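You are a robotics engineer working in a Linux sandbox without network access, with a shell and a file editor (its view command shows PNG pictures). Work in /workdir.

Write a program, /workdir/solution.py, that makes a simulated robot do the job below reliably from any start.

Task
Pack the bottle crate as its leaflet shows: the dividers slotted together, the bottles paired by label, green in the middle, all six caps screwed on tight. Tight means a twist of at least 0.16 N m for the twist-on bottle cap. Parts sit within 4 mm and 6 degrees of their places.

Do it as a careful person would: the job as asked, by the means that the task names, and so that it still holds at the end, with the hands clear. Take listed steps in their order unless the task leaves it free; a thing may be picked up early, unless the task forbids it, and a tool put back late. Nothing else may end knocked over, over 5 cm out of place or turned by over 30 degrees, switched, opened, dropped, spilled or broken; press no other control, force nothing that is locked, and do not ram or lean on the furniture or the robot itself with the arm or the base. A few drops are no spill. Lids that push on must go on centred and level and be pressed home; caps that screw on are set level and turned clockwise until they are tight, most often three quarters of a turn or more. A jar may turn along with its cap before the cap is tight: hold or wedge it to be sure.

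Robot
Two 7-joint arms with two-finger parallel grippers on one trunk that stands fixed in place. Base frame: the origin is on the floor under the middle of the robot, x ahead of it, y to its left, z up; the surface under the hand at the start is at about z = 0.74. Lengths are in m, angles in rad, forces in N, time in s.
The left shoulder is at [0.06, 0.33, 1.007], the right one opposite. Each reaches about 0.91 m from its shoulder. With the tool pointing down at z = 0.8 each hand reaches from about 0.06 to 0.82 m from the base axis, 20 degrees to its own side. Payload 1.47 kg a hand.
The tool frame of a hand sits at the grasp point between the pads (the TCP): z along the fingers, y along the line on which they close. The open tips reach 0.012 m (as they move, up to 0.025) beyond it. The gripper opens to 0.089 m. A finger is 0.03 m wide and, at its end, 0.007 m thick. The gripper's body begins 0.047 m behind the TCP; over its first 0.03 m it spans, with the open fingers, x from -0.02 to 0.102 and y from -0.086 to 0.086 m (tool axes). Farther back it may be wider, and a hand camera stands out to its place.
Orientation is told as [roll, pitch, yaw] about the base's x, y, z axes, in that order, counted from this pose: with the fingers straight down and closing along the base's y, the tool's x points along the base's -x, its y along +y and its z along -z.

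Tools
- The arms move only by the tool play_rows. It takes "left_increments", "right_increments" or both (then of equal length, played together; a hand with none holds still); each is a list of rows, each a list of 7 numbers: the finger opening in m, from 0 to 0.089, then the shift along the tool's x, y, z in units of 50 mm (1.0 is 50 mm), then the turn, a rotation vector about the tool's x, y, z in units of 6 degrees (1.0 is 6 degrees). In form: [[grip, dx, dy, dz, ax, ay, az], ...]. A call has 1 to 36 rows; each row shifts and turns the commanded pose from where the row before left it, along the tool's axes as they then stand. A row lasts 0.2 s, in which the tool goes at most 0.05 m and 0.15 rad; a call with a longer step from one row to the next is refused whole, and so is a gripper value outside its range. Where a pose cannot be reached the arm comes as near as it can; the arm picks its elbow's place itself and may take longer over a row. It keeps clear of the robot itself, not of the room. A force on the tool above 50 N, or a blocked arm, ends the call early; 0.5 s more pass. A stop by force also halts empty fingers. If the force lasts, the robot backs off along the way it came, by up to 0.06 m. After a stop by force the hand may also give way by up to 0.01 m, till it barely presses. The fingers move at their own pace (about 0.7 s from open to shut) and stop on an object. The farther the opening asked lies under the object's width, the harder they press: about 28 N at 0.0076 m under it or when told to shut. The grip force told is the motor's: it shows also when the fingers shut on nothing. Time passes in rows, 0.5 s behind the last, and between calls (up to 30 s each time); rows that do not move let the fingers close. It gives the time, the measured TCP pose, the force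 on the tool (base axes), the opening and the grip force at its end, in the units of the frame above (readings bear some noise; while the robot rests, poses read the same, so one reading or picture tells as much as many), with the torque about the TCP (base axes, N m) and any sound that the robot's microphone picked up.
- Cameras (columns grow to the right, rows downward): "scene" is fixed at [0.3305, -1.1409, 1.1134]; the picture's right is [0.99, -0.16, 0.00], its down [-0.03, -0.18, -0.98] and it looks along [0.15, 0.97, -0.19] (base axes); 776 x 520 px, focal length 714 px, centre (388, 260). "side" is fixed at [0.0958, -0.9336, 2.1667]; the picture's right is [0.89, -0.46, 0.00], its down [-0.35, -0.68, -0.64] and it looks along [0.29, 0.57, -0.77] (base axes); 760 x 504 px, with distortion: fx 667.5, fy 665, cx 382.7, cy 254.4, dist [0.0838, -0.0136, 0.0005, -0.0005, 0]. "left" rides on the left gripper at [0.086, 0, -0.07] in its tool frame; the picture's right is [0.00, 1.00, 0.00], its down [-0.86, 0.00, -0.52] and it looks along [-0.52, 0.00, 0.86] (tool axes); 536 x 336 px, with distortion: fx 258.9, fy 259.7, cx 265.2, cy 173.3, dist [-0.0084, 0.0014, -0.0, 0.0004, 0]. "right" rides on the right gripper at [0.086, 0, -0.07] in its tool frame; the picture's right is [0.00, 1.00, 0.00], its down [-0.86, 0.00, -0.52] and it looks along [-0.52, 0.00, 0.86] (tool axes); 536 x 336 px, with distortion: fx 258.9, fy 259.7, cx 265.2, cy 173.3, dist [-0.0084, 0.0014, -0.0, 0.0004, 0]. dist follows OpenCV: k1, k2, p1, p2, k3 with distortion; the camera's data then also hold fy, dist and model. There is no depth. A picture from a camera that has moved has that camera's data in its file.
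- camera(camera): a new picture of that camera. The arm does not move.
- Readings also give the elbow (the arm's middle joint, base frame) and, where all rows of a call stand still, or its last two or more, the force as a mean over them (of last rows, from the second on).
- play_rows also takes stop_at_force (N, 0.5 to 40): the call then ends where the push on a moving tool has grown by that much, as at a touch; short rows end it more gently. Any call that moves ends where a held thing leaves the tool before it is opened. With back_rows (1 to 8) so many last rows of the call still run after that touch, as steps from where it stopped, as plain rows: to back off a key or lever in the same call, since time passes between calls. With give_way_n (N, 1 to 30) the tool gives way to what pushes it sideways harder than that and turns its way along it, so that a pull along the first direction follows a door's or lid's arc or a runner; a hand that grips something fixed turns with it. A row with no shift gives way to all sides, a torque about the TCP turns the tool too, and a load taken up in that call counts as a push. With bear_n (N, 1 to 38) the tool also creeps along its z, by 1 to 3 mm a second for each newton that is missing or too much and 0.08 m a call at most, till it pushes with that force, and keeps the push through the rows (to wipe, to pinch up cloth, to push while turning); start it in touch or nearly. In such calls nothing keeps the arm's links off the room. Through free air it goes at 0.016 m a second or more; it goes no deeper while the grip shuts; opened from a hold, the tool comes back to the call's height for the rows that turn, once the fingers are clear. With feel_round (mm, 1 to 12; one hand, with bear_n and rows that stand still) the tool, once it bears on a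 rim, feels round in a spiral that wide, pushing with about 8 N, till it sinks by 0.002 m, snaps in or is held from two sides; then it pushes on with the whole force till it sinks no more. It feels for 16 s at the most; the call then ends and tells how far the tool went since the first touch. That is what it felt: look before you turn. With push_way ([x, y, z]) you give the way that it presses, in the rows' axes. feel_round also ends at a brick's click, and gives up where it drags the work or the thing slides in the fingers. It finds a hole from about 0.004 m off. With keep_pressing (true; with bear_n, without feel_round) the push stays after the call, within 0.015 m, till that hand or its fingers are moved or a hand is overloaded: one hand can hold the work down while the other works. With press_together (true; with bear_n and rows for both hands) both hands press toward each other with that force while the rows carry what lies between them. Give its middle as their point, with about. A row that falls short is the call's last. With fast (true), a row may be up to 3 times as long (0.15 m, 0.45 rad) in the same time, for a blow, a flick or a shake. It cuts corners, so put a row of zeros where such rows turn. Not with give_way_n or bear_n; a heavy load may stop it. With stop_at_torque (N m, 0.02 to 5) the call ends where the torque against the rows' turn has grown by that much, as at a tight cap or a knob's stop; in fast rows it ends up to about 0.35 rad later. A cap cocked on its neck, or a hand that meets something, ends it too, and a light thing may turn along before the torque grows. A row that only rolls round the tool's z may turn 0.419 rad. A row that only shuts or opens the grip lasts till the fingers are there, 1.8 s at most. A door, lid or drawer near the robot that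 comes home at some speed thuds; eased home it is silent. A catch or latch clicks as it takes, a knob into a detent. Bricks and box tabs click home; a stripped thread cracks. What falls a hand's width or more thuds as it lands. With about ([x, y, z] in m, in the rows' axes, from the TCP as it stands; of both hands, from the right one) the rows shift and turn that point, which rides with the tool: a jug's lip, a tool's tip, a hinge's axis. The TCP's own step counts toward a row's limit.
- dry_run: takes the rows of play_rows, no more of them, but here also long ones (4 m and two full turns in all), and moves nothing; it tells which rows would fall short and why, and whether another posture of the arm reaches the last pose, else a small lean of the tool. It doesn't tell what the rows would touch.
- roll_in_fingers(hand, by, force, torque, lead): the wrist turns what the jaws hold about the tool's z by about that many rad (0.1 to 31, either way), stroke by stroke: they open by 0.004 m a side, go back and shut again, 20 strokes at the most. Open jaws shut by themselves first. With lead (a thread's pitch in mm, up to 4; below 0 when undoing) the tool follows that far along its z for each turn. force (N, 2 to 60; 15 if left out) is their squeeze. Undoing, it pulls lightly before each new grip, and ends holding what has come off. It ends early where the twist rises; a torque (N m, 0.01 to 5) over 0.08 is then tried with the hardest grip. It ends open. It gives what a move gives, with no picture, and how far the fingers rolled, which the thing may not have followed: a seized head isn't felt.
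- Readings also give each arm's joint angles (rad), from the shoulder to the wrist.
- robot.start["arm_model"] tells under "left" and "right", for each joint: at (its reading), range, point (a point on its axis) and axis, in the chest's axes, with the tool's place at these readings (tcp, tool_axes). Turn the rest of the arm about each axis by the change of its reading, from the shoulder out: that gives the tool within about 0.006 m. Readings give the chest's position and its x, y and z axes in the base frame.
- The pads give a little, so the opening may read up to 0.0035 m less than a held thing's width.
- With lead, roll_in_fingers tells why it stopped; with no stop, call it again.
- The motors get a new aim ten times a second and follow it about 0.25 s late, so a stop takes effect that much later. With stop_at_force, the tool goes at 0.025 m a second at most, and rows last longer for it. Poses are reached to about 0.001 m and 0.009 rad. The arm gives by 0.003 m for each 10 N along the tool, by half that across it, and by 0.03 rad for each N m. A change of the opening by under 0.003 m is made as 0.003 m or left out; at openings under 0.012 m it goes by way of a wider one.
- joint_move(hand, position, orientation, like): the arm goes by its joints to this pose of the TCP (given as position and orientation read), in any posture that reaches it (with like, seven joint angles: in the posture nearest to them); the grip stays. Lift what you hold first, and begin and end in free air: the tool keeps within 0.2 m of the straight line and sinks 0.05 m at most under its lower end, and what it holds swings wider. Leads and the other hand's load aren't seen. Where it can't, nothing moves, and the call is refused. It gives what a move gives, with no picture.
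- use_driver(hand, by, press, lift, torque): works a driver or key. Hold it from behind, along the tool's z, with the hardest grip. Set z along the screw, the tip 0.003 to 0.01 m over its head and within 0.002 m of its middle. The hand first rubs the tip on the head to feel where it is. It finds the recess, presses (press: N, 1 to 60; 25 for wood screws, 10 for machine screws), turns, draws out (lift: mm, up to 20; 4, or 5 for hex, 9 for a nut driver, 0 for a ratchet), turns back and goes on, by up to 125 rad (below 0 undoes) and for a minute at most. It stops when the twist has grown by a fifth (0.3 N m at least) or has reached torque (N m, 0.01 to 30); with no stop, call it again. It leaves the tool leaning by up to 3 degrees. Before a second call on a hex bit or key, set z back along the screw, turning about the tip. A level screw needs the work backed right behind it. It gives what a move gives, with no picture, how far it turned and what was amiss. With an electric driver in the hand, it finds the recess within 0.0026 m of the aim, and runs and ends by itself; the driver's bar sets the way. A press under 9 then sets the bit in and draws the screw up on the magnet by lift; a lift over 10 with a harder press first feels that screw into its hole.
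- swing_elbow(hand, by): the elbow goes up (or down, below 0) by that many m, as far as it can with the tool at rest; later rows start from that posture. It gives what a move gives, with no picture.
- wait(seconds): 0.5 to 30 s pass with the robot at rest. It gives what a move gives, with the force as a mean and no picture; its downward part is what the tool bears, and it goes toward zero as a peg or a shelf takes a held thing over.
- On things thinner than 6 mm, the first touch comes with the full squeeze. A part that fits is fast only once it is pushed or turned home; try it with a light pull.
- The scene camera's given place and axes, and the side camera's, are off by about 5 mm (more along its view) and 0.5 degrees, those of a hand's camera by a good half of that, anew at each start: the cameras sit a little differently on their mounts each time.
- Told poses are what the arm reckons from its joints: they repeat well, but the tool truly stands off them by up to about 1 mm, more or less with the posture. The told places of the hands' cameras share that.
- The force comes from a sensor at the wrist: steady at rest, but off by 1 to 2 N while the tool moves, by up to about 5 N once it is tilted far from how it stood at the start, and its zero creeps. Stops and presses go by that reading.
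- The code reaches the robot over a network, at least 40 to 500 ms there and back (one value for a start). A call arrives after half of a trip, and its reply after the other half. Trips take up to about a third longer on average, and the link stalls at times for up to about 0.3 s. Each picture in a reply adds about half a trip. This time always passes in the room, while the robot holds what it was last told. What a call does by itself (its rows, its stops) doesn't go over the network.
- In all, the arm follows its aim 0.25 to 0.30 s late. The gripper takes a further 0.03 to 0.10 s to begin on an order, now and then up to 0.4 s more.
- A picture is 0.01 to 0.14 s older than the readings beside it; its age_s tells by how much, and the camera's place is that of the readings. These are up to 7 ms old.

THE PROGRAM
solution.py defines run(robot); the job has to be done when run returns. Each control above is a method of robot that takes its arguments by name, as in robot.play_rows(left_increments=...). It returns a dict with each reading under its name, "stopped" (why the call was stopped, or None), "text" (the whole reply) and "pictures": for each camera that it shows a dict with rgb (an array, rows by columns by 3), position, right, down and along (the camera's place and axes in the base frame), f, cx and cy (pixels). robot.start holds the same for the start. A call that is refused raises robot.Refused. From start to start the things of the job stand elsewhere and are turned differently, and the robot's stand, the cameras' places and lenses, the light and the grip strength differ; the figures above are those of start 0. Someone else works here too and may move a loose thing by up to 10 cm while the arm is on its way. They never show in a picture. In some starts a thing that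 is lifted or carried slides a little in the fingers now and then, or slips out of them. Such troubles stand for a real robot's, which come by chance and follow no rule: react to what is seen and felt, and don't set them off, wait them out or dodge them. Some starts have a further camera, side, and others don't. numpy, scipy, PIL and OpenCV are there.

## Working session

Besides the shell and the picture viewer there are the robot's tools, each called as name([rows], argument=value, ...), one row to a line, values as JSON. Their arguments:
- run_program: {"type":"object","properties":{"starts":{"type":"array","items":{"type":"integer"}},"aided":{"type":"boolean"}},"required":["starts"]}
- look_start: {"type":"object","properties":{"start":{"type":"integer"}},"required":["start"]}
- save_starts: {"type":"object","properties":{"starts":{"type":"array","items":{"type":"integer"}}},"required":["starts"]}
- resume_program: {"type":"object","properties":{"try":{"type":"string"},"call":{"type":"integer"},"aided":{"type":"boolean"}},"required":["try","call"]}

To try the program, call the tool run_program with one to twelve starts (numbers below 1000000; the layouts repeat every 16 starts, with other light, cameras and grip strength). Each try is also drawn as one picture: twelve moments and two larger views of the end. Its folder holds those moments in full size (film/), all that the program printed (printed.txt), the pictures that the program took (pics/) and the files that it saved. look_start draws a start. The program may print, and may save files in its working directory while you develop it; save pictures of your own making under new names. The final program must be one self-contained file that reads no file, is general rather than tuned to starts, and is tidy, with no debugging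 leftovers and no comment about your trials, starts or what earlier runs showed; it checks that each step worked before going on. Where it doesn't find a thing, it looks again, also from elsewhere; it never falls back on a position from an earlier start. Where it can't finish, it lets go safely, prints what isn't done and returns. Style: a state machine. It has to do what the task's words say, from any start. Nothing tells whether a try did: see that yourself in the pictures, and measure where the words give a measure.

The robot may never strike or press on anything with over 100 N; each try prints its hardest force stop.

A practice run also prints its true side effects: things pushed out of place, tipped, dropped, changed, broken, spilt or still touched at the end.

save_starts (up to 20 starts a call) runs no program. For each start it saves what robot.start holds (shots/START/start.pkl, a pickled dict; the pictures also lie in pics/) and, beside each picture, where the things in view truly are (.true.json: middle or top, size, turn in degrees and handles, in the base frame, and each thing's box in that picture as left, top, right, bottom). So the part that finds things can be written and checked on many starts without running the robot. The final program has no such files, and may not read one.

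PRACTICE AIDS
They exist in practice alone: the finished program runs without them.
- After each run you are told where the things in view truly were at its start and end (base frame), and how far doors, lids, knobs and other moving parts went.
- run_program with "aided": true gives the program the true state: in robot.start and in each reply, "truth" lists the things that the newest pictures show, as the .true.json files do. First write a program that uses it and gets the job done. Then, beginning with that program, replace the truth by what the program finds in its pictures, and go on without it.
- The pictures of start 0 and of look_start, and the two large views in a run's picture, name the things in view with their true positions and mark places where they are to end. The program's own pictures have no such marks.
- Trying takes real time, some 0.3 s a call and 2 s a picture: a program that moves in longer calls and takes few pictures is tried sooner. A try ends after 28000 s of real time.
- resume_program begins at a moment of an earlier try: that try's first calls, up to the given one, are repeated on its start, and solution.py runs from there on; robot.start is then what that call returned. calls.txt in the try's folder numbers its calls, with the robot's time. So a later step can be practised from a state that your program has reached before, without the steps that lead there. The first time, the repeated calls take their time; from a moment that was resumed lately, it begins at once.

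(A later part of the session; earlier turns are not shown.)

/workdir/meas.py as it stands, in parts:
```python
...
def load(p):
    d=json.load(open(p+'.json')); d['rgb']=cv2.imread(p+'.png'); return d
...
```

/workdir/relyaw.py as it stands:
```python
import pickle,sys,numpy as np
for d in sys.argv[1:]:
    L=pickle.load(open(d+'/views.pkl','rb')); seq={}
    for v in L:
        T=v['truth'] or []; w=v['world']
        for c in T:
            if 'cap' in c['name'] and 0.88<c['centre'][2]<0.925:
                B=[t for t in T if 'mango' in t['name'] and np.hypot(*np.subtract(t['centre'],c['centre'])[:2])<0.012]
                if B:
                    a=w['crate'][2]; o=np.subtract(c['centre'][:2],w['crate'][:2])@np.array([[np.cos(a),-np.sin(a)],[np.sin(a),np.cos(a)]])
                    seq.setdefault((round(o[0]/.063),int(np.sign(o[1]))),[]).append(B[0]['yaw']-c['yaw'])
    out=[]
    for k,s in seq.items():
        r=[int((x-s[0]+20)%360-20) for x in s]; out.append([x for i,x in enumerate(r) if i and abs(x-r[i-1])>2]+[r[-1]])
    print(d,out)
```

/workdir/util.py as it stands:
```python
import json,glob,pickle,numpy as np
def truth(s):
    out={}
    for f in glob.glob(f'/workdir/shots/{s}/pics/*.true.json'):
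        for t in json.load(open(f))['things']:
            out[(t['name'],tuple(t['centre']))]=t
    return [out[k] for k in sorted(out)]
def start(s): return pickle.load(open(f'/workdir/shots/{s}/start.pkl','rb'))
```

run_program(starts=[19,21,7,24,27,46], aided=true)

```text
start 19: the program ran to its end; ended at 879 s after 563 calls; force stops 0; side effects: none; picture: runs/013_start19/film.png
truly, at the start (base frame, m): bottle crate middle [0.644, 0.041, 0.777], turned -90.0 degrees; long divider middle [0.76, -0.207, 0.779], turned -89.0 degrees; short divider middle [0.676, -0.208, 0.779], turned -89.0 degrees; short divider middle [0.718, -0.207, 0.779], turned -89.0 degrees; ripe mango bottle middle [0.744, 0.216, 0.814], turned 110.0 degrees; ripe mango bottle middle [0.473, 0.275, 0.814], turned 150.0 degrees; green mango bottle middle [0.566, 0.324, 0.814], turned -46.0 degrees; green mango bottle middle [0.751, 0.406, 0.814], turned -44.0 degrees; mango milk bottle middle [0.635, 0.211, 0.814], turned 38.0 degrees; mango milk bottle middle [0.451, 0.095, 0.814], turned -179.0 degrees; twist-on bottle cap middle [0.479, -0.151, 0.748], turned -145.0 degrees; twist-on bottle cap middle [0.454, -0.233, 0.748], turned 71.0 degrees; twist-on bottle cap middle [0.453, -0.303, 0.748], turned -53.0 degrees; twist-on bottle cap middle [0.601, -0.121, 0.748], turned -142.0 degrees; twist-on bottle cap middle [0.6, -0.189, 0.748], turned -86.0 degrees; twist-on bottle cap middle [0.592, -0.266, 0.748], turned 106.0 degrees
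truly, at the end (base frame, m): bottle crate middle [0.562, 0.015, 0.777], turned 0.0 degrees; long divider middle [0.562, 0.015, 0.779], turned 0.0 degrees; short divider middle [0.53, 0.015, 0.779], turned -90.0 degrees; short divider middle [0.593, 0.014, 0.779], turned -90.0 degrees; ripe mango bottle middle [0.624, -0.016, 0.822], turned 2.0 degrees; ripe mango bottle middle [0.625, 0.047, 0.822], turned 49.0 degrees; green mango bottle middle [0.563, -0.016, 0.822], turned -163.0 degrees; green mango bottle middle [0.562, 0.047, 0.822], turned -146.0 degrees; mango milk bottle middle [0.501, 0.048, 0.822], turned -65.0 degrees; mango milk bottle middle [0.499, -0.016, 0.822], turned 89.0 degrees; twist-on bottle cap middle [0.625, 0.047, 0.891], turned -162.0 degrees; twist-on bottle cap middle [0.562, 0.047, 0.891], turned 71.0 degrees; twist-on bottle cap middle [0.501, 0.048, 0.891], turned -65.0 degrees; twist-on bottle cap middle [0.624, -0.016, 0.891], turned -165.0 degrees; twist-on bottle cap middle [0.563, -0.016, 0.891], turned -161.0 degrees; twist-on bottle cap middle [0.499, -0.016, 0.891], turned 73.0 degrees
                                                                                                                                                                                                                                                                                                                                                                                                                                                                                                                                                                                                                                                                                                                                                                                                                                                                                                                                                                                                                                                                                                                                                                                                                                                                                                  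                                                                                                                                                                                                                                                                                                                                                                                                                                                                                                                                                                                                                                                                                                                                                                                                                                                                                                                                                                                                                                                                                                                                                                                                                                              troubles {} calls 563 pics 109 clock 879.3 real 995

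start 21: the program ran to its end; ended at 781 s after 488 calls; force stops 0; side effects: none; picture: runs/013_start21/film.png
truly, at the start (base frame, m): bottle crate middle [0.569, 0.004, 0.777], turned -96.0 degrees; long divider middle [0.697, -0.24, 0.779], turned -77.0 degrees; short divider middle [0.616, -0.26, 0.779], turned -77.0 degrees; short divider middle [0.657, -0.25, 0.779], turned -77.0 degrees; ripe mango bottle middle [0.674, 0.169, 0.814], turned 69.0 degrees; ripe mango bottle middle [0.502, 0.347, 0.814], turned -26.0 degrees; green mango bottle middle [0.42, 0.247, 0.814], turned 4.0 degrees; green mango bottle middle [0.854, 0.313, 0.814], turned -1.0 degrees; mango milk bottle middle [0.62, 0.285, 0.814], turned 166.0 degrees; mango milk bottle middle [0.43, 0.07, 0.814], turned 43.0 degrees; twist-on bottle cap middle [0.412, -0.144, 0.748], turned 52.0 degrees; twist-on bottle cap middle [0.414, -0.256, 0.748], turned -92.0 degrees; twist-on bottle cap middle [0.427, -0.344, 0.748], turned -77.0 degrees; twist-on bottle cap middle [0.527, -0.167, 0.748], turned -62.0 degrees; twist-on bottle cap middle [0.47, -0.246, 0.748], turned 93.0 degrees; twist-on bottle cap middle [0.527, -0.371, 0.748], turned -109.0 degrees
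truly, at the end (base frame, m): bottle crate middle [0.569, 0.001, 0.777], turned 171.0 degrees; long divider middle [0.569, 0.001, 0.779], turned -9.0 degrees; short divider middle [0.538, 0.006, 0.779], turned -99.0 degrees; short divider middle [0.6, -0.003, 0.779], turned -99.0 degrees; ripe mango bottle middle [0.628, -0.04, 0.822], turned -33.0 degrees; ripe mango bottle middle [0.639, 0.02, 0.822], turned -131.0 degrees; green mango bottle middle [0.562, -0.03, 0.822], turned -102.0 degrees; green mango bottle middle [0.576, 0.034, 0.822], turned -114.0 degrees; mango milk bottle middle [0.513, 0.044, 0.822], turned 54.0 degrees; mango milk bottle middle [0.504, -0.02, 0.822], turned -42.0 degrees; twist-on bottle cap middle [0.639, 0.02, 0.891], turned 45.0 degrees; twist-on bottle cap middle [0.576, 0.034, 0.891], turned -110.0 degrees; twist-on bottle cap middle [0.504, -0.02, 0.891], turned -99.0 degrees; twist-on bottle cap middle [0.628, -0.04, 0.891], turned -176.0 degrees; twist-on bottle cap middle [0.562, -0.03, 0.891], turned 9.0 degrees; twist-on bottle cap middle [0.513, 0.044, 0.891], turned -125.0 degrees
                                                                                                                                                                                                                                                                                                                                                                                                                                                                                                                                                                                                                                                                                                                                                                                                                                                                                                                                                                                                                                                                                                                                                                                                                                                                                                    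                                                                                                                                                                                                                                                                                                                                                                                                                                                                                                                                                                                                                                                                                                                                                                                                                                                                                                                                                                                                                                                                                                                                                                                                                                troubles {15: 1, 21: 7} calls 488 pics 104 clock 780.5 real 901

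start 7: the program ran to its end; ended at 714 s after 452 calls; force stops 0; side effects: none; picture: runs/013_start7/film.png
truly, at the start (base frame, m): bottle crate middle [0.673, 0.116, 0.777], turned 6.0 degrees; long divider middle [0.746, -0.082, 0.779], turned -88.0 degrees; short divider middle [0.662, -0.085, 0.779], turned -88.0 degrees; short divider middle [0.704, -0.083, 0.779], turned -88.0 degrees; ripe mango bottle middle [0.687, 0.37, 0.814], turned 29.0 degrees; ripe mango bottle middle [0.632, 0.489, 0.814], turned 87.0 degrees; green mango bottle middle [0.552, 0.411, 0.814], turned 81.0 degrees; green mango bottle middle [0.778, 0.51, 0.814], turned -110.0 degrees; mango milk bottle middle [0.847, 0.41, 0.814], turned -83.0 degrees; mango milk bottle middle [0.542, 0.289, 0.814], turned 42.0 degrees; twist-on bottle cap middle [0.456, -0.042, 0.748], turned -117.0 degrees; twist-on bottle cap middle [0.451, -0.123, 0.748], turned -94.0 degrees; twist-on bottle cap middle [0.457, -0.255, 0.748], turned -137.0 degrees; twist-on bottle cap middle [0.461, 0.154, 0.748], turned 109.0 degrees; twist-on bottle cap middle [0.593, -0.091, 0.748], turned 122.0 degrees; twist-on bottle cap middle [0.568, -0.215, 0.748], turned -162.0 degrees
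truly, at the end (base frame, m): bottle crate middle [0.55, 0.029, 0.777], turned 17.0 degrees; long divider middle [0.55, 0.029, 0.779], turned -163.0 degrees; short divider middle [0.52, 0.02, 0.779], turned 107.0 degrees; short divider middle [0.58, 0.038, 0.779], turned 107.0 degrees; ripe mango bottle middle [0.623, 0.015, 0.822], turned -78.0 degrees; ripe mango bottle middle [0.604, 0.077, 0.822], turned -38.0 degrees; green mango bottle middle [0.56, 0.0, 0.822], turned -44.0 degrees; green mango bottle middle [0.541, 0.059, 0.822], turned 116.0 degrees; mango milk bottle middle [0.479, 0.042, 0.822], turned -123.0 degrees; mango milk bottle middle [0.5, -0.017, 0.822], turned -75.0 degrees; twist-on bottle cap middle [0.604, 0.077, 0.892], turned -113.0 degrees; twist-on bottle cap middle [0.56, 0.0, 0.892], turned -87.0 degrees; twist-on bottle cap middle [0.5, -0.017, 0.892], turned -140.0 degrees; twist-on bottle cap middle [0.623, 0.015, 0.891], turned -20.0 degrees; twist-on bottle cap middle [0.593, -0.091, 0.748], turned 122.0 degrees; twist-on bottle cap middle [0.541, 0.059, 0.892], turned -155.0 degrees
                                                                                                                                                                                                                                                                                                                                                                                                                                                                                                                                                                                                                                                                                                                                                                                                                                                                                                                                                                                                                                                                                                                                                                                                                                                                                                          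                                                                                                                                                                                                                                                                                                                                                                                                                                                                                                                                                                                                                                                                                                                                                                                                                                                                                                                                                                                                                                                                                                                                                                                                                     troubles {0: 1, 6: 1, 14: 7} calls 452 pics 123 clock 713.8 real 751

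start 24: the program ran to its end; ended at 926 s after 585 calls; force stops 0; side effects: none; picture: runs/013_start24/film.png
truly, at the start (base frame, m): bottle crate middle [0.681, 0.025, 0.777], turned -139.0 degrees; long divider middle [0.782, -0.213, 0.779], turned -74.0 degrees; short divider middle [0.701, -0.236, 0.779], turned -74.0 degrees; short divider middle [0.741, -0.225, 0.779], turned -74.0 degrees; ripe mango bottle middle [0.712, 0.229, 0.814], turned 148.0 degrees; ripe mango bottle middle [0.503, 0.421, 0.814], turned 120.0 degrees; green mango bottle middle [0.622, 0.329, 0.814], turned -27.0 degrees; green mango bottle middle [0.664, 0.43, 0.814], turned -12.0 degrees; mango milk bottle middle [0.813, 0.368, 0.814], turned -64.0 degrees; mango milk bottle middle [0.576, 0.239, 0.814], turned 74.0 degrees; twist-on bottle cap middle [0.487, -0.066, 0.748], turned -99.0 degrees; twist-on bottle cap middle [0.593, -0.278, 0.748], turned -73.0 degrees; twist-on bottle cap middle [0.511, -0.309, 0.748], turned 90.0 degrees; twist-on bottle cap middle [0.515, -0.133, 0.748], turned 37.0 degrees; twist-on bottle cap middle [0.589, -0.194, 0.748], turned -93.0 degrees; twist-on bottle cap middle [0.654, -0.343, 0.748], turned 109.0 degrees
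truly, at the end (base frame, m): bottle crate middle [0.57, 0.0, 0.777], turned -180.0 degrees; long divider middle [0.57, 0.0, 0.779], turned 0.0 degrees; short divider middle [0.539, 0.0, 0.779], turned -91.0 degrees; short divider middle [0.602, 0.0, 0.779], turned -90.0 degrees; ripe mango bottle middle [0.632, -0.031, 0.822], turned 42.0 degrees; ripe mango bottle middle [0.633, 0.03, 0.822], turned -11.0 degrees; green mango bottle middle [0.568, -0.031, 0.822], turned -145.0 degrees; green mango bottle middle [0.57, 0.032, 0.822], turned -148.0 degrees; mango milk bottle middle [0.507, 0.031, 0.822], turned 167.0 degrees; mango milk bottle middle [0.507, -0.032, 0.822], turned -33.0 degrees; twist-on bottle cap middle [0.568, -0.031, 0.891], turned -115.0 degrees; twist-on bottle cap middle [0.57, 0.032, 0.891], turned -107.0 degrees; twist-on bottle cap middle [0.507, -0.032, 0.891], turned 73.0 degrees; twist-on bottle cap middle [0.632, -0.031, 0.891], turned 76.0 degrees; twist-on bottle cap middle [0.633, 0.03, 0.891], turned -136.0 degrees; twist-on bottle cap middle [0.507, 0.031, 0.891], turned 116.0 degrees
                                                                                                                                                                                                                                                                                                                                                                                                                                                                                                                                                                                                                                                                                                                                                                                                                                                                                                                                                                                                                                                                                                                                                                                                                                                                                                         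                                                                                                                                                                                                                                                                                                                                                                                                                                                                                                                                                                                                                                                                                                                                                                                                                                                                                                                                                                                                                                                                                                                                                                                                                                 troubles {17: 1} calls 585 pics 114 clock 926.0 real 1097

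start 27: the program ran to its end; ended at 918 s after 543 calls; force stops 0; side effects: none; picture: runs/013_start27/film.png
truly, at the start (base frame, m): bottle crate middle [0.636, 0.135, 0.777], turned 2.0 degrees; long divider middle [0.737, -0.146, 0.779], turned -98.0 degrees; short divider middle [0.653, -0.134, 0.779], turned -98.0 degrees; short divider middle [0.695, -0.14, 0.779], turned -98.0 degrees; ripe mango bottle middle [0.676, 0.271, 0.814], turned 175.0 degrees; ripe mango bottle middle [0.544, 0.497, 0.814], turned -46.0 degrees; green mango bottle middle [0.581, 0.411, 0.814], turned -9.0 degrees; green mango bottle middle [0.739, 0.49, 0.814], turned 175.0 degrees; mango milk bottle middle [0.688, 0.389, 0.814], turned 163.0 degrees; mango milk bottle middle [0.584, 0.267, 0.814], turned 93.0 degrees; twist-on bottle cap middle [0.471, 0.057, 0.748], turned -41.0 degrees; twist-on bottle cap middle [0.476, -0.131, 0.748], turned 154.0 degrees; twist-on bottle cap middle [0.451, -0.202, 0.748], turned -133.0 degrees; twist-on bottle cap middle [0.619, -0.028, 0.748], turned 164.0 degrees; twist-on bottle cap middle [0.551, 0.006, 0.748], turned -44.0 degrees; twist-on bottle cap middle [0.576, -0.204, 0.748], turned 26.0 degrees
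truly, at the end (base frame, m): bottle crate middle [0.54, 0.045, 0.777], turned 0.0 degrees; long divider middle [0.539, 0.046, 0.779], turned 180.0 degrees; short divider middle [0.509, 0.046, 0.779], turned 90.0 degrees; short divider middle [0.571, 0.045, 0.779], turned 90.0 degrees; ripe mango bottle middle [0.605, 0.014, 0.822], turned 66.0 degrees; ripe mango bottle middle [0.604, 0.076, 0.822], turned -173.0 degrees; green mango bottle middle [0.54, 0.016, 0.822], turned -136.0 degrees; green mango bottle middle [0.541, 0.076, 0.822], turned 52.0 degrees; mango milk bottle middle [0.478, 0.075, 0.822], turned 33.0 degrees; mango milk bottle middle [0.478, 0.011, 0.822], turned -17.0 degrees; twist-on bottle cap middle [0.604, 0.076, 0.891], turned -37.0 degrees; twist-on bottle cap middle [0.54, 0.016, 0.891], turned 133.0 degrees; twist-on bottle cap middle [0.478, 0.075, 0.891], turned -158.0 degrees; twist-on bottle cap middle [0.541, 0.076, 0.891], turned 83.0 degrees; twist-on bottle cap middle [0.605, 0.014, 0.891], turned 37.0 degrees; twist-on bottle cap middle [0.478, 0.011, 0.891], turned -16.0 degrees
                                                                                                                                                                                                                                                                                                                                                                                                                                                                                                                                                                                                                                                                                                                                                                                                                                                                                                                                                                                                                                                                                                                                                                                                                                                                                                           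                                                                                                                                                                                                                                                                                                                                                                                                                                                                                                                                                                                                                                                                                                                                                                                                                                                                                                                                                                                                                                                                                                                                                                                                                                    troubles {} calls 543 pics 110 clock 917.5 real 1039

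start 46: the program ran to its end; ended at 1038 s after 583 calls; force stops 0; side effects: none; picture: runs/013_start46/film.png
truly, at the start (base frame, m): bottle crate middle [0.515, 0.071, 0.777], turned -86.0 degrees; long divider middle [0.719, -0.21, 0.779], turned -62.0 degrees; short divider middle [0.645, -0.249, 0.779], turned -62.0 degrees; short divider middle [0.682, -0.229, 0.779], turned -62.0 degrees; ripe mango bottle middle [0.666, 0.168, 0.814], turned 179.0 degrees; ripe mango bottle middle [0.455, 0.421, 0.814], turned -12.0 degrees; green mango bottle middle [0.425, 0.285, 0.814], turned 111.0 degrees; green mango bottle middle [0.546, 0.385, 0.814], turned -114.0 degrees; mango milk bottle middle [0.63, 0.271, 0.814], turned 161.0 degrees; mango milk bottle middle [0.365, 0.135, 0.814], turned -97.0 degrees; twist-on bottle cap middle [0.369, -0.083, 0.748], turned 46.0 degrees; twist-on bottle cap middle [0.392, -0.159, 0.748], turned 176.0 degrees; twist-on bottle cap middle [0.359, -0.291, 0.748], turned 59.0 degrees; twist-on bottle cap middle [0.36, -0.012, 0.748], turned -118.0 degrees; twist-on bottle cap middle [0.52, -0.197, 0.748], turned -105.0 degrees; twist-on bottle cap middle [0.502, -0.322, 0.748], turned 100.0 degrees
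truly, at the end (base frame, m): bottle crate middle [0.52, 0.076, 0.777], turned 0.0 degrees; long divider middle [0.52, 0.077, 0.779], turned 0.0 degrees; short divider middle [0.489, 0.077, 0.779], turned -90.0 degrees; short divider middle [0.551, 0.076, 0.779], turned -90.0 degrees; ripe mango bottle middle [0.583, 0.046, 0.822], turned 77.0 degrees; ripe mango bottle middle [0.583, 0.107, 0.822], turned -132.0 degrees; green mango bottle middle [0.522, 0.045, 0.822], turned 1.0 degrees; green mango bottle middle [0.518, 0.111, 0.822], turned 123.0 degrees; mango milk bottle middle [0.46, 0.107, 0.822], turned 53.0 degrees; mango milk bottle middle [0.457, 0.043, 0.822], turned 173.0 degrees; twist-on bottle cap middle [0.583, 0.107, 0.891], turned 26.0 degrees; twist-on bottle cap middle [0.522, 0.045, 0.891], turned 145.0 degrees; twist-on bottle cap middle [0.46, 0.107, 0.891], turned 38.0 degrees; twist-on bottle cap middle [0.583, 0.046, 0.891], turned -92.0 degrees; twist-on bottle cap middle [0.518, 0.111, 0.891], turned -135.0 degrees; twist-on bottle cap middle [0.457, 0.043, 0.891], turned 78.0 degrees
                                                                                                                                                                                                                                                                                                                                                                                                                                                                                                                                                                                                                                                                                                                                                                                                                                                                                                                                                                                                                                                                                                                                                                                                                                                                                                               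                                                                                                                                                                                                                                                                                                                                                                                                                                                                                                                                                                                                                                                                                                                                                                                                                                                                                                                                                                                                                                                                                                                                                                                                                          troubles {21: 7} calls 583 pics 130 clock 1037.6 real 1161
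```

```bash
cd /workdir && cat > moved.py <<'E'
import pickle,sys,numpy as np
for d in sys.argv[1:]:
    L=pickle.load(open(d+'/views.pkl','rb')); known=[]; print('==',d)
    for v in L:
        for t in v['truth'] or []:
            z=t['centre'][2]
            if z in(0.777,0.748,0.814) or (z==0.779 and np.hypot(*np.subtract(t['centre'][:2],v['world']['crate'][:2] if v['world']['crate'] is not None else 0))>0.06) or (t['tilt']>8):
                if not any(k[0]==t['name'] and np.linalg.norm(np.subtract(k[1],t['centre']))<0.006 for k in known):
                    known.append((t['name'],t['centre']))
                    if v['n']>16: print('  ',v['n'],'/'.join(v['chain']),t['name'],t['centre'],t['yaw'],t['tilt'])
E
for d in runs/013_*; do echo "== $d"; grep -B1 -E "^[A-Z_]+:" $d/printed.txt | grep -v '^--' | cut -c1-200 | head -8; grep -E "thud|click|crack|out of reach|left the tool" $d/printed.txt | cut -c1-260|head; done; python3 relyaw.py runs/013_*; python3 moved.py runs/013_*
```

```text
== runs/013_start19
== runs/013_start21
345 545 tighten_cap/home_in/travel/move R [0.5736, 0.0285, 0.9912] [0, 0, 121] F [0.0, 0.4, 0.2] T [-0.08, 0.0, -0.01] w 0.0888 0.1 right hand out of reach, approached as far as the arm can: row 3 (ro
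TIGHTEN_CAP: the right hand fell short by 0.058 m and 0.06 rad
480 771 inspect/park/travel/move R [0.401, -0.4021, 1.0727] [0, 6, -99] F [0.2, 0.2, 0.0] T [-0.06, 0.01, -0.01] w 0.0547 0.0 right hand out of reach, approached as far as the arm can: row 16 (row 16:
INSPECT: the right hand fell short by 0.019 m and 0.10 rad
482 776 recover/let_go/park/travel/move R [0.4006, -0.4041, 1.0732] [0, 5, -99] F [0.4, 0.5, 0.1] T [-0.1, 0.05, 0.0] w 0.0547 0.0 right hand out of reach, approached as far as the arm can: row 1 (row
RECOVER: the right hand fell short by 0.017 m and 0.09 rad
483 776 recover/let_go/park/travel/move R [0.4, -0.4049, 1.0731] [0, 5, -99] F [0.5, 0.3, 0.0] T [-0.06, 0.05, 0.0] w 0.0547 0.1 right hand out of reach, approached as far as the arm can: row 1 (row 1
RECOVER: the right hand fell short by 0.017 m and 0.09 rad
345 545 tighten_cap/home_in/travel/move R [0.5736, 0.0285, 0.9912] [0, 0, 121] F [0.0, 0.4, 0.2] T [-0.08, 0.0, -0.01] w 0.0888 0.1 right hand out of reach, approached as far as the arm can: row 3 (row 3: joint 1 at its end (1 is at the shoulder); short by 0.0
480 771 inspect/park/travel/move R [0.401, -0.4021, 1.0727] [0, 6, -99] F [0.2, 0.2, 0.0] T [-0.06, 0.01, -0.01] w 0.0547 0.0 right hand out of reach, approached as far as the arm can: row 16 (row 16: joint 5 at its end (1 is at the shoulder); short by 0.02 m 
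482 776 recover/let_go/park/travel/move R [0.4006, -0.4041, 1.0732] [0, 5, -99] F [0.4, 0.5, 0.1] T [-0.1, 0.05, 0.0] w 0.0547 0.0 right hand out of reach, approached as far as the arm can: row 1 (row 1: joint 3, 5 at its end (1 is at the shoulder); short by 0
483 776 recover/let_go/park/travel/move R [0.4, -0.4049, 1.0731] [0, 5, -99] F [0.5, 0.3, 0.0] T [-0.06, 0.05, 0.0] w 0.0547 0.1 right hand out of reach, approached as far as the arm can: row 1 (row 1: joint 3, 5 at its end (1 is at the shoulder); short by 0.0
484 777 recover/let_go/park/travel/move R [0.3987, -0.4055, 1.0742] [0, 5, -99] F [0.3, 0.3, 0.0] T [-0.07, 0.04, 0.0] w 0.0547 0.1 right hand out of reach, approached as far as the arm can: row 1 (row 1: joint 3, 5 at its end (1 is at the shoulder); short by 
485 778 recover/let_go/park/travel/move R [0.3975, -0.4061, 1.0743] [0, 5, -99] F [0.3, 0.4, 0.0] T [-0.08, 0.03, -0.01] w 0.0547 0.1 right hand out of reach, approached as far as the arm can: row 1 (row 1: joint 3, 5 at its end (1 is at the shoulder); short b
486 779 recover/let_go/park/travel/move R [0.396, -0.4067, 1.0744] [0, 5, -99] F [0.2, 0.5, 0.1] T [-0.1, 0.03, -0.01] w 0.0547 0.0 right hand out of reach, approached as far as the arm can: row 1 (row 1: joint 3, 5 at its end (1 is at the shoulder); short by 
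487 780 recover/let_go/park/travel/move R [0.3961, -0.4067, 1.0742] [0, 5, -99] F [0.3, 0.4, 0.1] T [-0.09, 0.04, -0.01] w 0.0547 0.0 right hand out of reach, approached as far as the arm can: row 1 (row 1: joint 3, 5 at its end (1 is at the shoulder); short b
488 780 finish/let_go/park/travel/move R [0.3961, -0.4067, 1.0743] [0, 5, -99] F [0.2, 0.4, 0.1] T [-0.08, 0.02, -0.01] w 0.0547 0.0 right hand out of reach, approached as far as the arm can: row 1 (row 1: joint 3, 5 at its end (1 is at the shoulder); short by
== runs/013_start24
439 684 tighten_cap/move L [0.5113, 0.0484, 0.8677] [-129, 90, -39] F [-1.1, 1.4, 0.5] T [-0.01, 0.0, 0.06] w 0.0548 0.2 stopped in row 11 (left hand): TOUCH
TIGHTEN_CAP: the holding fingers met something
== runs/013_start27
== runs/013_start46
497 866 inspect/park/travel/move R [0.3891, -0.421, 1.0801] [0, 0, -92] F [-0.8, 0.5, -0.2] T [-0.09, -0.11, -0.01] w 0.0553 0.0 
INSPECT: the right hand fell short by 0.011 m and 0.03 rad
514 900 inspect/travel/move R [0.5083, 0.0562, 0.9719] [0, 14, -121] F [-0.6, 0.3, 0.5] T [-0.06, -0.07, -0.03] w 0.0522 0.0 right hand out of reach, approached as far as the arm can: row 4 (row 4: jo
INSPECT: the right hand fell short by 0.060 m and 0.34 rad
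526 925 inspect/look_down/travel/move R [0.4493, 0.0589, 1.0017] [-1, 31, -173] F [-0.6, 0.4, 0.0] T [-0.05, -0.09, -0.04] w 0.0889 0.1 right hand out of reach, approached as far as the arm can: row 1
INSPECT: the right hand fell short by 0.009 m and 0.01 rad
538 950 inspect/look_down/travel/move R [0.4496, 0.0586, 1.0007] [0, 31, -173] F [-0.6, 0.6, 0.2] T [-0.09, -0.07, -0.05] w 0.0889 0.0 right hand out of reach, approached as far as the arm can: row 13
INSPECT: the right hand fell short by 0.009 m and 0.01 rad
510 895 inspect/look_down/travel/move R [0.4494, 0.0598, 0.9997] [0, 31, -172] F [-0.5, 0.3, 0.1] T [-0.05, -0.05, -0.02] w 0.0889 0.0 right hand out of reach, approached as far as the arm can: row 13 (row 13: joint 7 at its end (1 is at the shoulder); short b
514 900 inspect/travel/move R [0.5083, 0.0562, 0.9719] [0, 14, -121] F [-0.6, 0.3, 0.5] T [-0.06, -0.07, -0.03] w 0.0522 0.0 right hand out of reach, approached as far as the arm can: row 4 (row 4: joint 6 at its end (1 is at the shoulder); short by 0.014 m an
526 925 inspect/look_down/travel/move R [0.4493, 0.0589, 1.0017] [-1, 31, -173] F [-0.6, 0.4, 0.0] T [-0.05, -0.09, -0.04] w 0.0889 0.1 right hand out of reach, approached as far as the arm can: row 13 (row 13: joint 6, 7 at its end (1 is at the shoulder); sho
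538 950 inspect/look_down/travel/move R [0.4496, 0.0586, 1.0007] [0, 31, -173] F [-0.6, 0.6, 0.2] T [-0.09, -0.07, -0.05] w 0.0889 0.0 right hand out of reach, approached as far as the arm can: row 13 (row 13: joint 6, 7 at its end (1 is at the shoulder); shor
550 975 inspect/look_down/travel/move R [0.4496, 0.059, 1.0004] [0, 30, -172] F [-0.4, 0.6, 0.1] T [-0.08, -0.05, -0.05] w 0.0889 0.0 right hand out of reach, approached as far as the arm can: row 13 (row 13: joint 6, 7 at its end (1 is at the shoulder); short
562 1000 inspect/look_down/travel/move R [0.45, 0.0599, 0.9994] [0, 31, -173] F [-0.6, -0.1, 0.5] T [-0.03, -0.04, -0.03] w 0.0889 0.1 right hand out of reach, approached as far as the arm can: row 13 (row 13: joint 6, 7 at its end (1 is at the shoulder); shor
566 1007 inspect/travel/move R [0.5099, 0.0564, 0.9732] [0, 14, -121] F [-0.5, 0.3, 0.3] T [-0.06, -0.06, -0.02] w 0.0522 0.1 right hand out of reach, approached as far as the arm can: row 4 (row 4: the arm is stretched; short by 0.014 m and 0.087 rad)
578 1029 inspect/look_down/travel/move R [0.4494, 0.06, 1.0] [0, 31, -173] F [-0.6, 0.3, 0.0] T [-0.05, -0.07, -0.04] w 0.0889 0.0 right hand out of reach, approached as far as the arm can: row 13 (row 13: joint 6, 7 at its end (1 is at the shoulder); short by
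582 1034 inspect/travel/move R [0.5087, 0.0568, 0.9726] [0, 14, -121] F [-0.6, 0.6, 0.1] T [-0.1, -0.09, -0.03] w 0.0522 0.1 right hand out of reach, approached as far as the arm can: row 4 (row 4: joint 6 at its end (1 is at the shoulder); short by 0.014 m an
== runs/013_start7
54 85 set_crate/reach_down/move L [0.6666, 0.1813, 0.8391] [0, 0, 6] F [0.2, -0.3, 0.5] T [0.04, 0.02, 0.0] w 0.0396 0.3 stopped in row 3 (left hand): TOUCH
SET_CRATE: the fingers met something on their way down
223 343 place_bottle/home_in/travel/move L [0.7717, 0.5094, 0.9996] [0, 25, -166] F [0.3, 0.1, -0.5] T [-0.01, 0.03, 0.0] w 0.0 21.4 stopped in row 4 (left hand): the held thing left the tool; the com
PLACE_BOTTLE: stopped in row 4 (left hand): the held thing left the tool; the commanded pose is now the measured one
391 PIC right start_cap 
TAKE_CAP: there is no free place on the table
401 PIC right survey/look_down 
TAKE_CAP: there is no free place on the table
223 343 place_bottle/home_in/travel/move L [0.7717, 0.5094, 0.9996] [0, 25, -166] F [0.3, 0.1, -0.5] T [-0.01, 0.03, 0.0] w 0.0 21.4 stopped in row 4 (left hand): the held thing left the tool; the commanded pose is now the measured one
PLACE_BOTTLE: stopped in row 4 (left hand): the held thing left the tool; the commanded pose is now the measured one
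runs/013_start19 [[157, 180, 180], [160, 180, 180], [161, 181, 181], [166, 179, 180], [158, 180, 180], [158, 181, 180]]
runs/013_start21 [[155, 178, 178], [168, 180, 180], [157, 180, 180], [157, 180, 180], [157, 156], [157, 179, 179]]
runs/013_start24 [[157, 180, 179], [151, 174, 174], [151, 175, 175], [156, 180, 180], [162, 181, 181], [157, 180, 180]]
runs/013_start27 [[158, 181, 181], [160, 183, 183], [159, 181, 181], [159, 182, 183], [161, 181, 181], [157, 181, 181]]
runs/013_start46 [[158, 181, 180], [157, 180, 180], [155, 180, 180], [156, 179, 179], [157, 180, 180], [157, 180, 180]]
runs/013_start7 [[166, 166], [156, 156], [160, 160], [158, 158], [157, 157]]
== runs/013_start19
   50 set_crate/home_in mango milk bottle [0.468, 0.178, 0.814] -169.0 0
   61 set_crate bottle crate [0.561, 0.015, 0.777] 0.0 0
   73 take_divider/look_down long divider [0.752, -0.206, 0.779] -89.0 0
   73 take_divider/look_down short divider [0.667, -0.208, 0.779] -89.0 0
   73 take_divider/look_down short divider [0.71, -0.207, 0.779] -89.0 0
== runs/013_start21
== runs/013_start24
   51 set_crate/home_in twist-on bottle cap [0.507, -0.213, 0.748] -95.0 0
   61 set_crate bottle crate [0.57, 0.0, 0.777] -180.0 0
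   75 take_divider/look_down long divider [0.755, -0.221, 0.779] -74.0 0
   75 take_divider/look_down short divider [0.673, -0.244, 0.779] -74.0 0
   75 take_divider/look_down short divider [0.715, -0.233, 0.779] -74.0 0
== runs/013_start27
   51 set_crate/shift/take/home_in twist-on bottle cap [0.561, -0.114, 0.748] -40.0 0
   64 set_crate/shift/take/home_in twist-on bottle cap [0.522, -0.175, 0.748] 144.0 0
   76 set_crate/home_in twist-on bottle cap [0.51, -0.084, 0.748] 44.0 0
   87 set_crate bottle crate [0.541, 0.045, 0.777] 0.0 0
== runs/013_start46
   49 set_crate bottle crate [0.52, 0.075, 0.777] 0.0 0
== runs/013_start7
   51 set_crate/home_in twist-on bottle cap [0.531, -0.146, 0.748] -121.0 0
   57 survey/look_down bottle crate [0.599, 0.131, 0.777] 6.0 0
   78 set_crate bottle crate [0.55, 0.03, 0.777] 17.0 0
   90 take_divider/look_down long divider [0.72, -0.082, 0.779] -88.0 0
   90 take_divider/look_down short divider [0.635, -0.086, 0.779] -88.0 0
   90 take_divider/look_down short divider [0.677, -0.084, 0.779] -88.0 0
```

```bash
cd /workdir && for d in runs/013_*; do echo "== $d"; grep -E "home_in held" $d/printed.txt | sed -E 's/.*held\? //; s/twist-on bottle //; s/(ripe|green)? ?mango (milk )?bottle/b/; s/ divider//; s/ +/ /g; s/tilt /t/' | tr '\n' ';'; echo; done
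```

```text
== runs/013_start19
long [-0. -0.1 33.2] t0;short [26.6 -0.1 32.2] t0;short [28. 0.4 32.4] t0;b [-20.8 0.8 71. ] t0;b [-19.7 0.7 72.1] t1;b [-20.5 0.3 71.2] t1;b [-22.2 0.3 71. ] t1;b [-21.1 0.1 71.4] t1;b [-20.8 -0.2 70.3] t1;cap [-0.3 0.6 18.6] t1;cap [-0.1 -0.2 18.8] t0;cap [ 0.1 0.5 19.8] t0;cap [-1. 0. 18.9] t0;cap [ 0.1 -0.1 18.8] t1;cap [-0.4 0.1 18.8] t0;
== runs/013_start21
long [ 0.9 -0.7 32.7] t0;short [27.6 0.3 32.8] t0;short [29.1 0.8 33.3] t0;b [-20.5 -0. 72. ] t0;b [-20.7 0.4 71. ] t1;b [-22.1 0.5 72.2] t1;b [-36.8 0.1 65.9] t1;b [-21.3 -0.2 70.8] t1;b [-19.7 0.1 70.4] t1;cap [-0.4 0.7 17.6] t1;cap [ 0.3 0.1 18.7] t0;cap [ 0.5 0.7 17.7] t0;cap [ 1.4 0.9 19.6] t0;cap [-0.6 0.1 19. ] t0;cap [-0.2 0.3 18.4] t0;
== runs/013_start24
long [ 0.9 -0.1 32.6] t0;short [28.8 0.2 33.8] t0;short [27.7 -0.1 31.4] t0;b [-20.5 0.5 72. ] t1;b [-20.5 -0.6 72.1] t0;b [-21.8 0.2 70.7] t1;b [-21. 1.7 71.8] t1;b [-22.4 0.8 71.2] t2;b [-25.9 0.1 71.4] t1;cap [ 0.3 0.6 18.6] t0;cap [ 1.6 -0.2 18.5] t0;cap [ 1.3 0.5 19.2] t0;cap [ 0.3 -0.1 18.7] t0;cap [ 0.6 0.1 18.9] t0;cap [ 1.7 0.1 18.8] t0;
== runs/013_start27
long [-1.6 0.1 32.8] t0;short [26.6 0.7 33. ] t0;short [27.3 -0.1 33. ] t1;b [-20.5 0.3 71.7] t1;b [-19.9 2.7 71.4] t1;b [-22. -0.5 70.8] t1;b [-21.7 1.1 71.5] t1;b [-21.7 -0.7 71.4] t2;b [-19.7 -0.7 72.1] t1;cap [ 0.8 0.7 18.8] t1;cap [ 1.2 1.3 18.1] t0;cap [ 1. 0.6 19.1] t0;cap [ 1.5 0.4 19.2] t1;cap [ 0.7 0.7 18.4] t0;cap [ 1.1 0.6 18.3] t0;
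== runs/013_start46
long [-0.4 -0.1 32.7] t0;short [28. -0.1 33.1] t0;short [28.4 0.2 33.6] t0;b [-21.2 0.2 71.9] t1;b [-19.9 0.1 72. ] t1;b [-20.5 0.2 71. ] t1;b [-19.9 1. 70.6] t0;b [-21. 0.4 72.3] t1;b [-19.1 1.4 72.1] t0;cap [ 0.1 0. 19.1] t0;cap [-0.1 -0.1 18.8] t1;cap [ 0.7 0.2 19.3] t0;cap [ 2.3 1.2 18.5] t1;cap [ 1.5 0.1 18.7] t0;cap [ 0.6 -0. 19.1] t1;
== runs/013_start7
long [-1.1 -0.3 33. ] t0;short [27.9 -0.3 31.4] t0;short [28.4 -0.1 32.6] t0;b [-18.8 1.4 71.5] t1;b [-19.1 0.3 73. ] t1;b [-20.2 0.1 71.3] t0;b [-20.9 -0.1 73.3] t1;b [-20.5 0.1 72.1] t1;b [-36.9 -0.1 66.4] t2;cap [ 0.1 -0.3 15.2] t0;cap [-0.4 -0.3 18.6] t0;cap [ 0.2 0.6 18.7] t0;cap [ 1.4 0.8 18.7] t1;cap [-0.5 0.2 18.8] t0;
```

```bash
cd /workdir
cat kin.py; python3 - <<'E'
from util import *
m=start(0)['arm_model']
for h in m: print(h,[j['range'] for j in m[h]['joints']] if 'joints' in m[h] else m[h].keys())
for d,h in(('013_start21','right'),('013_start46','right')):
    L=pickle.load(open(f'runs/{d}/views.pkl','rb')); print(d); k=0
    for v in L:
        if v['cam']==h or 'tighten' in v['chain'][0]:
            k+=1
            if k%4==0 or v['n']<20: print(v['n'],v['chain'][0][:9],np.round(v['read'][h+'_position'],2),np.round(np.degrees(v['read'][h+'_orientation'])),np.round(v['read'][h+'_joint angles'],1))
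E
grep -E "^(345|480) " runs/013_start21/printed.txt | cut -c150-; grep -E "^(510|514) " runs/013_start46/printed.txt | cut -c150-
```

```text
import numpy as np
from scipy.spatial.transform import Rotation as Rot
def fk(m,q):
    R=np.eye(3); t=np.zeros(3); pts=[]; ax=[]
    for i in range(7):
        p=np.array(m['point'][i]); pts.append(R@p+t+[0,0,1.007]); ax.append(R@m['axis'][i])
        Q=Rot.from_rotvec(np.array(m['axis'][i])*(q[i]-m['at'][i])).as_matrix()
        t=t+R@(p-Q@p); R=R@Q
    return np.array(pts),R@m['tcp']+t+[0,0,1.007],R@np.array(m['tool_axes']).T,np.array(ax)
left dict_keys(['at', 'range', 'point', 'axis', 'slides', 'tcp', 'tool_axes'])
right dict_keys(['at', 'range', 'point', 'axis', 'slides', 'tcp', 'tool_axes'])
013_start21
9 survey [ 0.63 -0.14  1.1 ] [  -0.   31. -162.] [ 0.1  0.   0.2  1.8 -0.   0.7  0. ]
11 survey [ 0.41 -0.19  1.1 ] [   0.   31. -158.] [ 0.2 -0.8  0.2  2.5  0.2  0.9 -0.1]
13 survey [0.51 0.03 0.97] [  0.  31. 156.] [-1.3 -0.5  2.   1.9 -0.1  0.9  1.2]
15 survey [ 0.57 -0.07  0.97] [  0.  31. -90.] [-2.1 -0.3  2.3  1.8  0.9  1.1 -1.7]
17 survey [0.57 0.   0.96] [ 0.  0. 10.] [-2.1 -0.6  2.5  1.4  0.3  1.3 -2.9]
19 survey [0.57 0.   0.96] [  0.   0. -57.] [-2.  -0.6  2.3  1.4  0.5  1.3 -1.8]
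23 survey [0.57 0.   0.96] [  0.   0. 123.] [-1.8 -0.9  1.8  1.4  0.9  1.5  1.1]
71 fit_divid [ 0.51 -0.04  0.95] [  -0.   31. -147.] [-1.3  0.1  1.8  2.4 -0.3  0.3  0.2]
94 fit_divid [ 0.51 -0.04  0.95] [   0.   31. -147.] [-1.3  0.1  1.9  2.4 -0.3  0.3  0.2]
114 fit_divid [ 0.51 -0.04  0.95] [   0.   31. -147.] [-1.4  0.1  1.9  2.4 -0.2  0.3  0.1]
237 start_cap [ 0.63 -0.04  0.94] [ 0.  0. -7.] [-0.2  1.   1.3  1.2 -0.9  1.5 -2.1]
255 start_cap [0.63 0.02 0.99] [ 0.  0. -3.] [ 0.3  0.9  0.7  0.8 -0.5  1.6 -2.4]
272 take_cap [ 0.47 -0.25  0.77] [ -0.  -0. 177.] [ 0.2  0.2 -0.   2.4  0.   0.5  0.2]
286 take_cap [ 0.42 -0.26  0.92] [  0.   0. 115.] [ 0.7 -0.3 -0.4  2.5 -0.2  1.   1.5]
304 start_cap [0.57 0.03 0.99] [  0.   0. 120.] [ 1.1  0.7 -0.8  1.1  0.5  1.5  1.4]
318 start_cap [ 0.5  -0.02  0.93] [0. 0. 1.] [ 2.7 -1.  -1.6  1.7 -1.   1.5 -1.9]
335 start_cap [0.51 0.04 0.99] [-0.  0.  5.] [ 3.  -0.8 -1.8  1.4 -0.8  1.5 -2.1]
355 survey [ 0.41 -0.19  1.1 ] [   0.   31. -158.] [ 1.9 -1.4 -0.7  2.4 -1.2  1.7  0.9]
383 tighten_c [0.57 0.03 0.99] [  0.  -0. 118.] [ 1.   0.7 -0.6  1.2  0.4  1.5  1.5]
428 tighten_c [ 0.63 -0.05  0.87] [ 44.  90. -55.] [ 2.7 -1.6 -2.2  1.1 -2.4 -1.   0.9]
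467 tighten_c [ 0.5  -0.03  0.87] [ 83.  90. -16.] [ 2.3 -1.6 -2.1  1.8 -2.3 -0.6  0.5]
013_start46
9 survey [ 0.63 -0.14  1.1 ] [  -0.   31. -162.] [ 0.1  0.   0.2  1.8 -0.   0.7  0. ]
11 survey [ 0.42 -0.19  1.1 ] [  -0.   31. -158.] [ 0.2 -0.8  0.2  2.5  0.2  0.9 -0.1]
13 survey [0.45 0.09 0.97] [  0.  31. 164.] [-1.1 -0.5  1.9  1.9 -0.   0.9  1.2]
15 survey [0.53 0.   0.97] [  0.  31. -81.] [-1.9 -0.3  2.3  1.8  0.9  1.1 -1.8]
17 survey [0.52 0.07 0.96] [-0.  0. 18.] [-1.9 -0.6  2.5  1.4  0.4  1.3 -2.9]
19 survey [0.52 0.07 0.96] [ -0.   0. -49.] [-1.8 -0.6  2.3  1.4  0.5  1.3 -1.8]
23 survey [0.51 0.07 0.96] [ -0.   0. 131.] [-1.6 -0.9  1.8  1.4  0.9  1.5  1.1]
51 take_divi [ 0.61 -0.24  0.95] [   0.   31. -171.] [-1.5 -0.7  1.6  2.2  1.2  0.7 -0.8]
74 take_divi [ 0.61 -0.24  0.95] [   0.   31. -171.] [-1.5 -0.6  1.6  2.2  1.1  0.6 -0.7]
96 take_divi [ 0.61 -0.24  0.95] [  -0.   31. -171.] [-1.5 -0.4  1.7  2.2  0.9  0.5 -0.7]
236 take_cap [ 0.36 -0.01  0.92] [-0.  0. 66.] [-0.9 -1.2  1.3  2.1  1.1  1.6  2. ]
254 start_cap [0.58 0.04 1.  ] [  0.  -0. 121.] [-1.9 -1.   1.8  1.   1.   1.7  1.3]
268 start_cap [0.58 0.11 0.93] [ 0. -0.  6.] [-2.2 -0.9  2.5  0.9  0.5  1.5 -2.7]
285 start_cap [0.52 0.04 1.  ] [ 0. -0.  5.] [-1.9 -0.5  2.3  1.4  0.4  1.4 -2.8]
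302 take_cap [ 0.52 -0.2   0.77] [ -0.   0. 129.] [-1.7 -1.   1.9  2.1  1.2  1.   0.4]
318 take_cap [ 0.5  -0.32  0.92] [  0.  -0. 125.] [-1.6 -0.7  1.4  2.2  0.8  1.2  0.4]
336 start_cap [0.46 0.04 0.99] [  0.   0. 128.] [-1.3 -0.9  1.5  1.6  0.9  1.6  1.1]
351 start_cap [0.46 0.11 0.94] [ 0.  0. 13.] [ 0.   0.8  1.2  1.5 -0.7  1.3 -2.1]
382 tighten_c [0.52 0.11 1.  ] [  0.  -0. 127.] [ 0.6  0.6  0.3  1.1 -0.1  1.4  1.8]
425 tighten_c [ 0.4  -0.42  1.08] [ -0.  -0. 100.] [ 0.2 -0.5 -0.4  2.1 -0.2  1.5  1.3]
465 tighten_c [ 0.52 -0.07  0.87] [-139.   90.  130.] [-0.1  1.2  0.2  1.6 -1.7 -1.4  0.4]
511 inspect [0.45 0.06 1.  ] [   0.   31. -172.] [ 1.6  1.4 -2.1  1.5 -1.6 -1.6  3.1]
534 survey [ 0.63 -0.14  1.1 ] [   0.   31. -162.] [ 0.7  0.9 -1.4  0.8 -2.  -1.4  2.7]
558 survey [ 0.63 -0.14  1.1 ] [   0.   32. -162.] [ 0.8  0.9 -1.4  0.9 -1.9 -1.4  2.7]
574 survey [ 0.63 -0.14  1.1 ] [   0.   31. -162.] [ 0.7  0.9 -1.4  0.8 -2.  -1.4  2.7]
 reach, approached as far as the arm can: row 3 (row 3: joint 1 at its end (1 is at the shoulder); short by 0.029 m and 0.017 rad)
, approached as far as the arm can: row 16 (row 16: joint 5 at its end (1 is at the shoulder); short by 0.02 m and 0.087 rad)
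 of reach, approached as far as the arm can: row 13 (row 13: joint 7 at its end (1 is at the shoulder); short by 0.008 m and 0.017 rad)
 approached as far as the arm can: row 4 (row 4: joint 6 at its end (1 is at the shoulder); short by 0.014 m and 0.087 rad)
```

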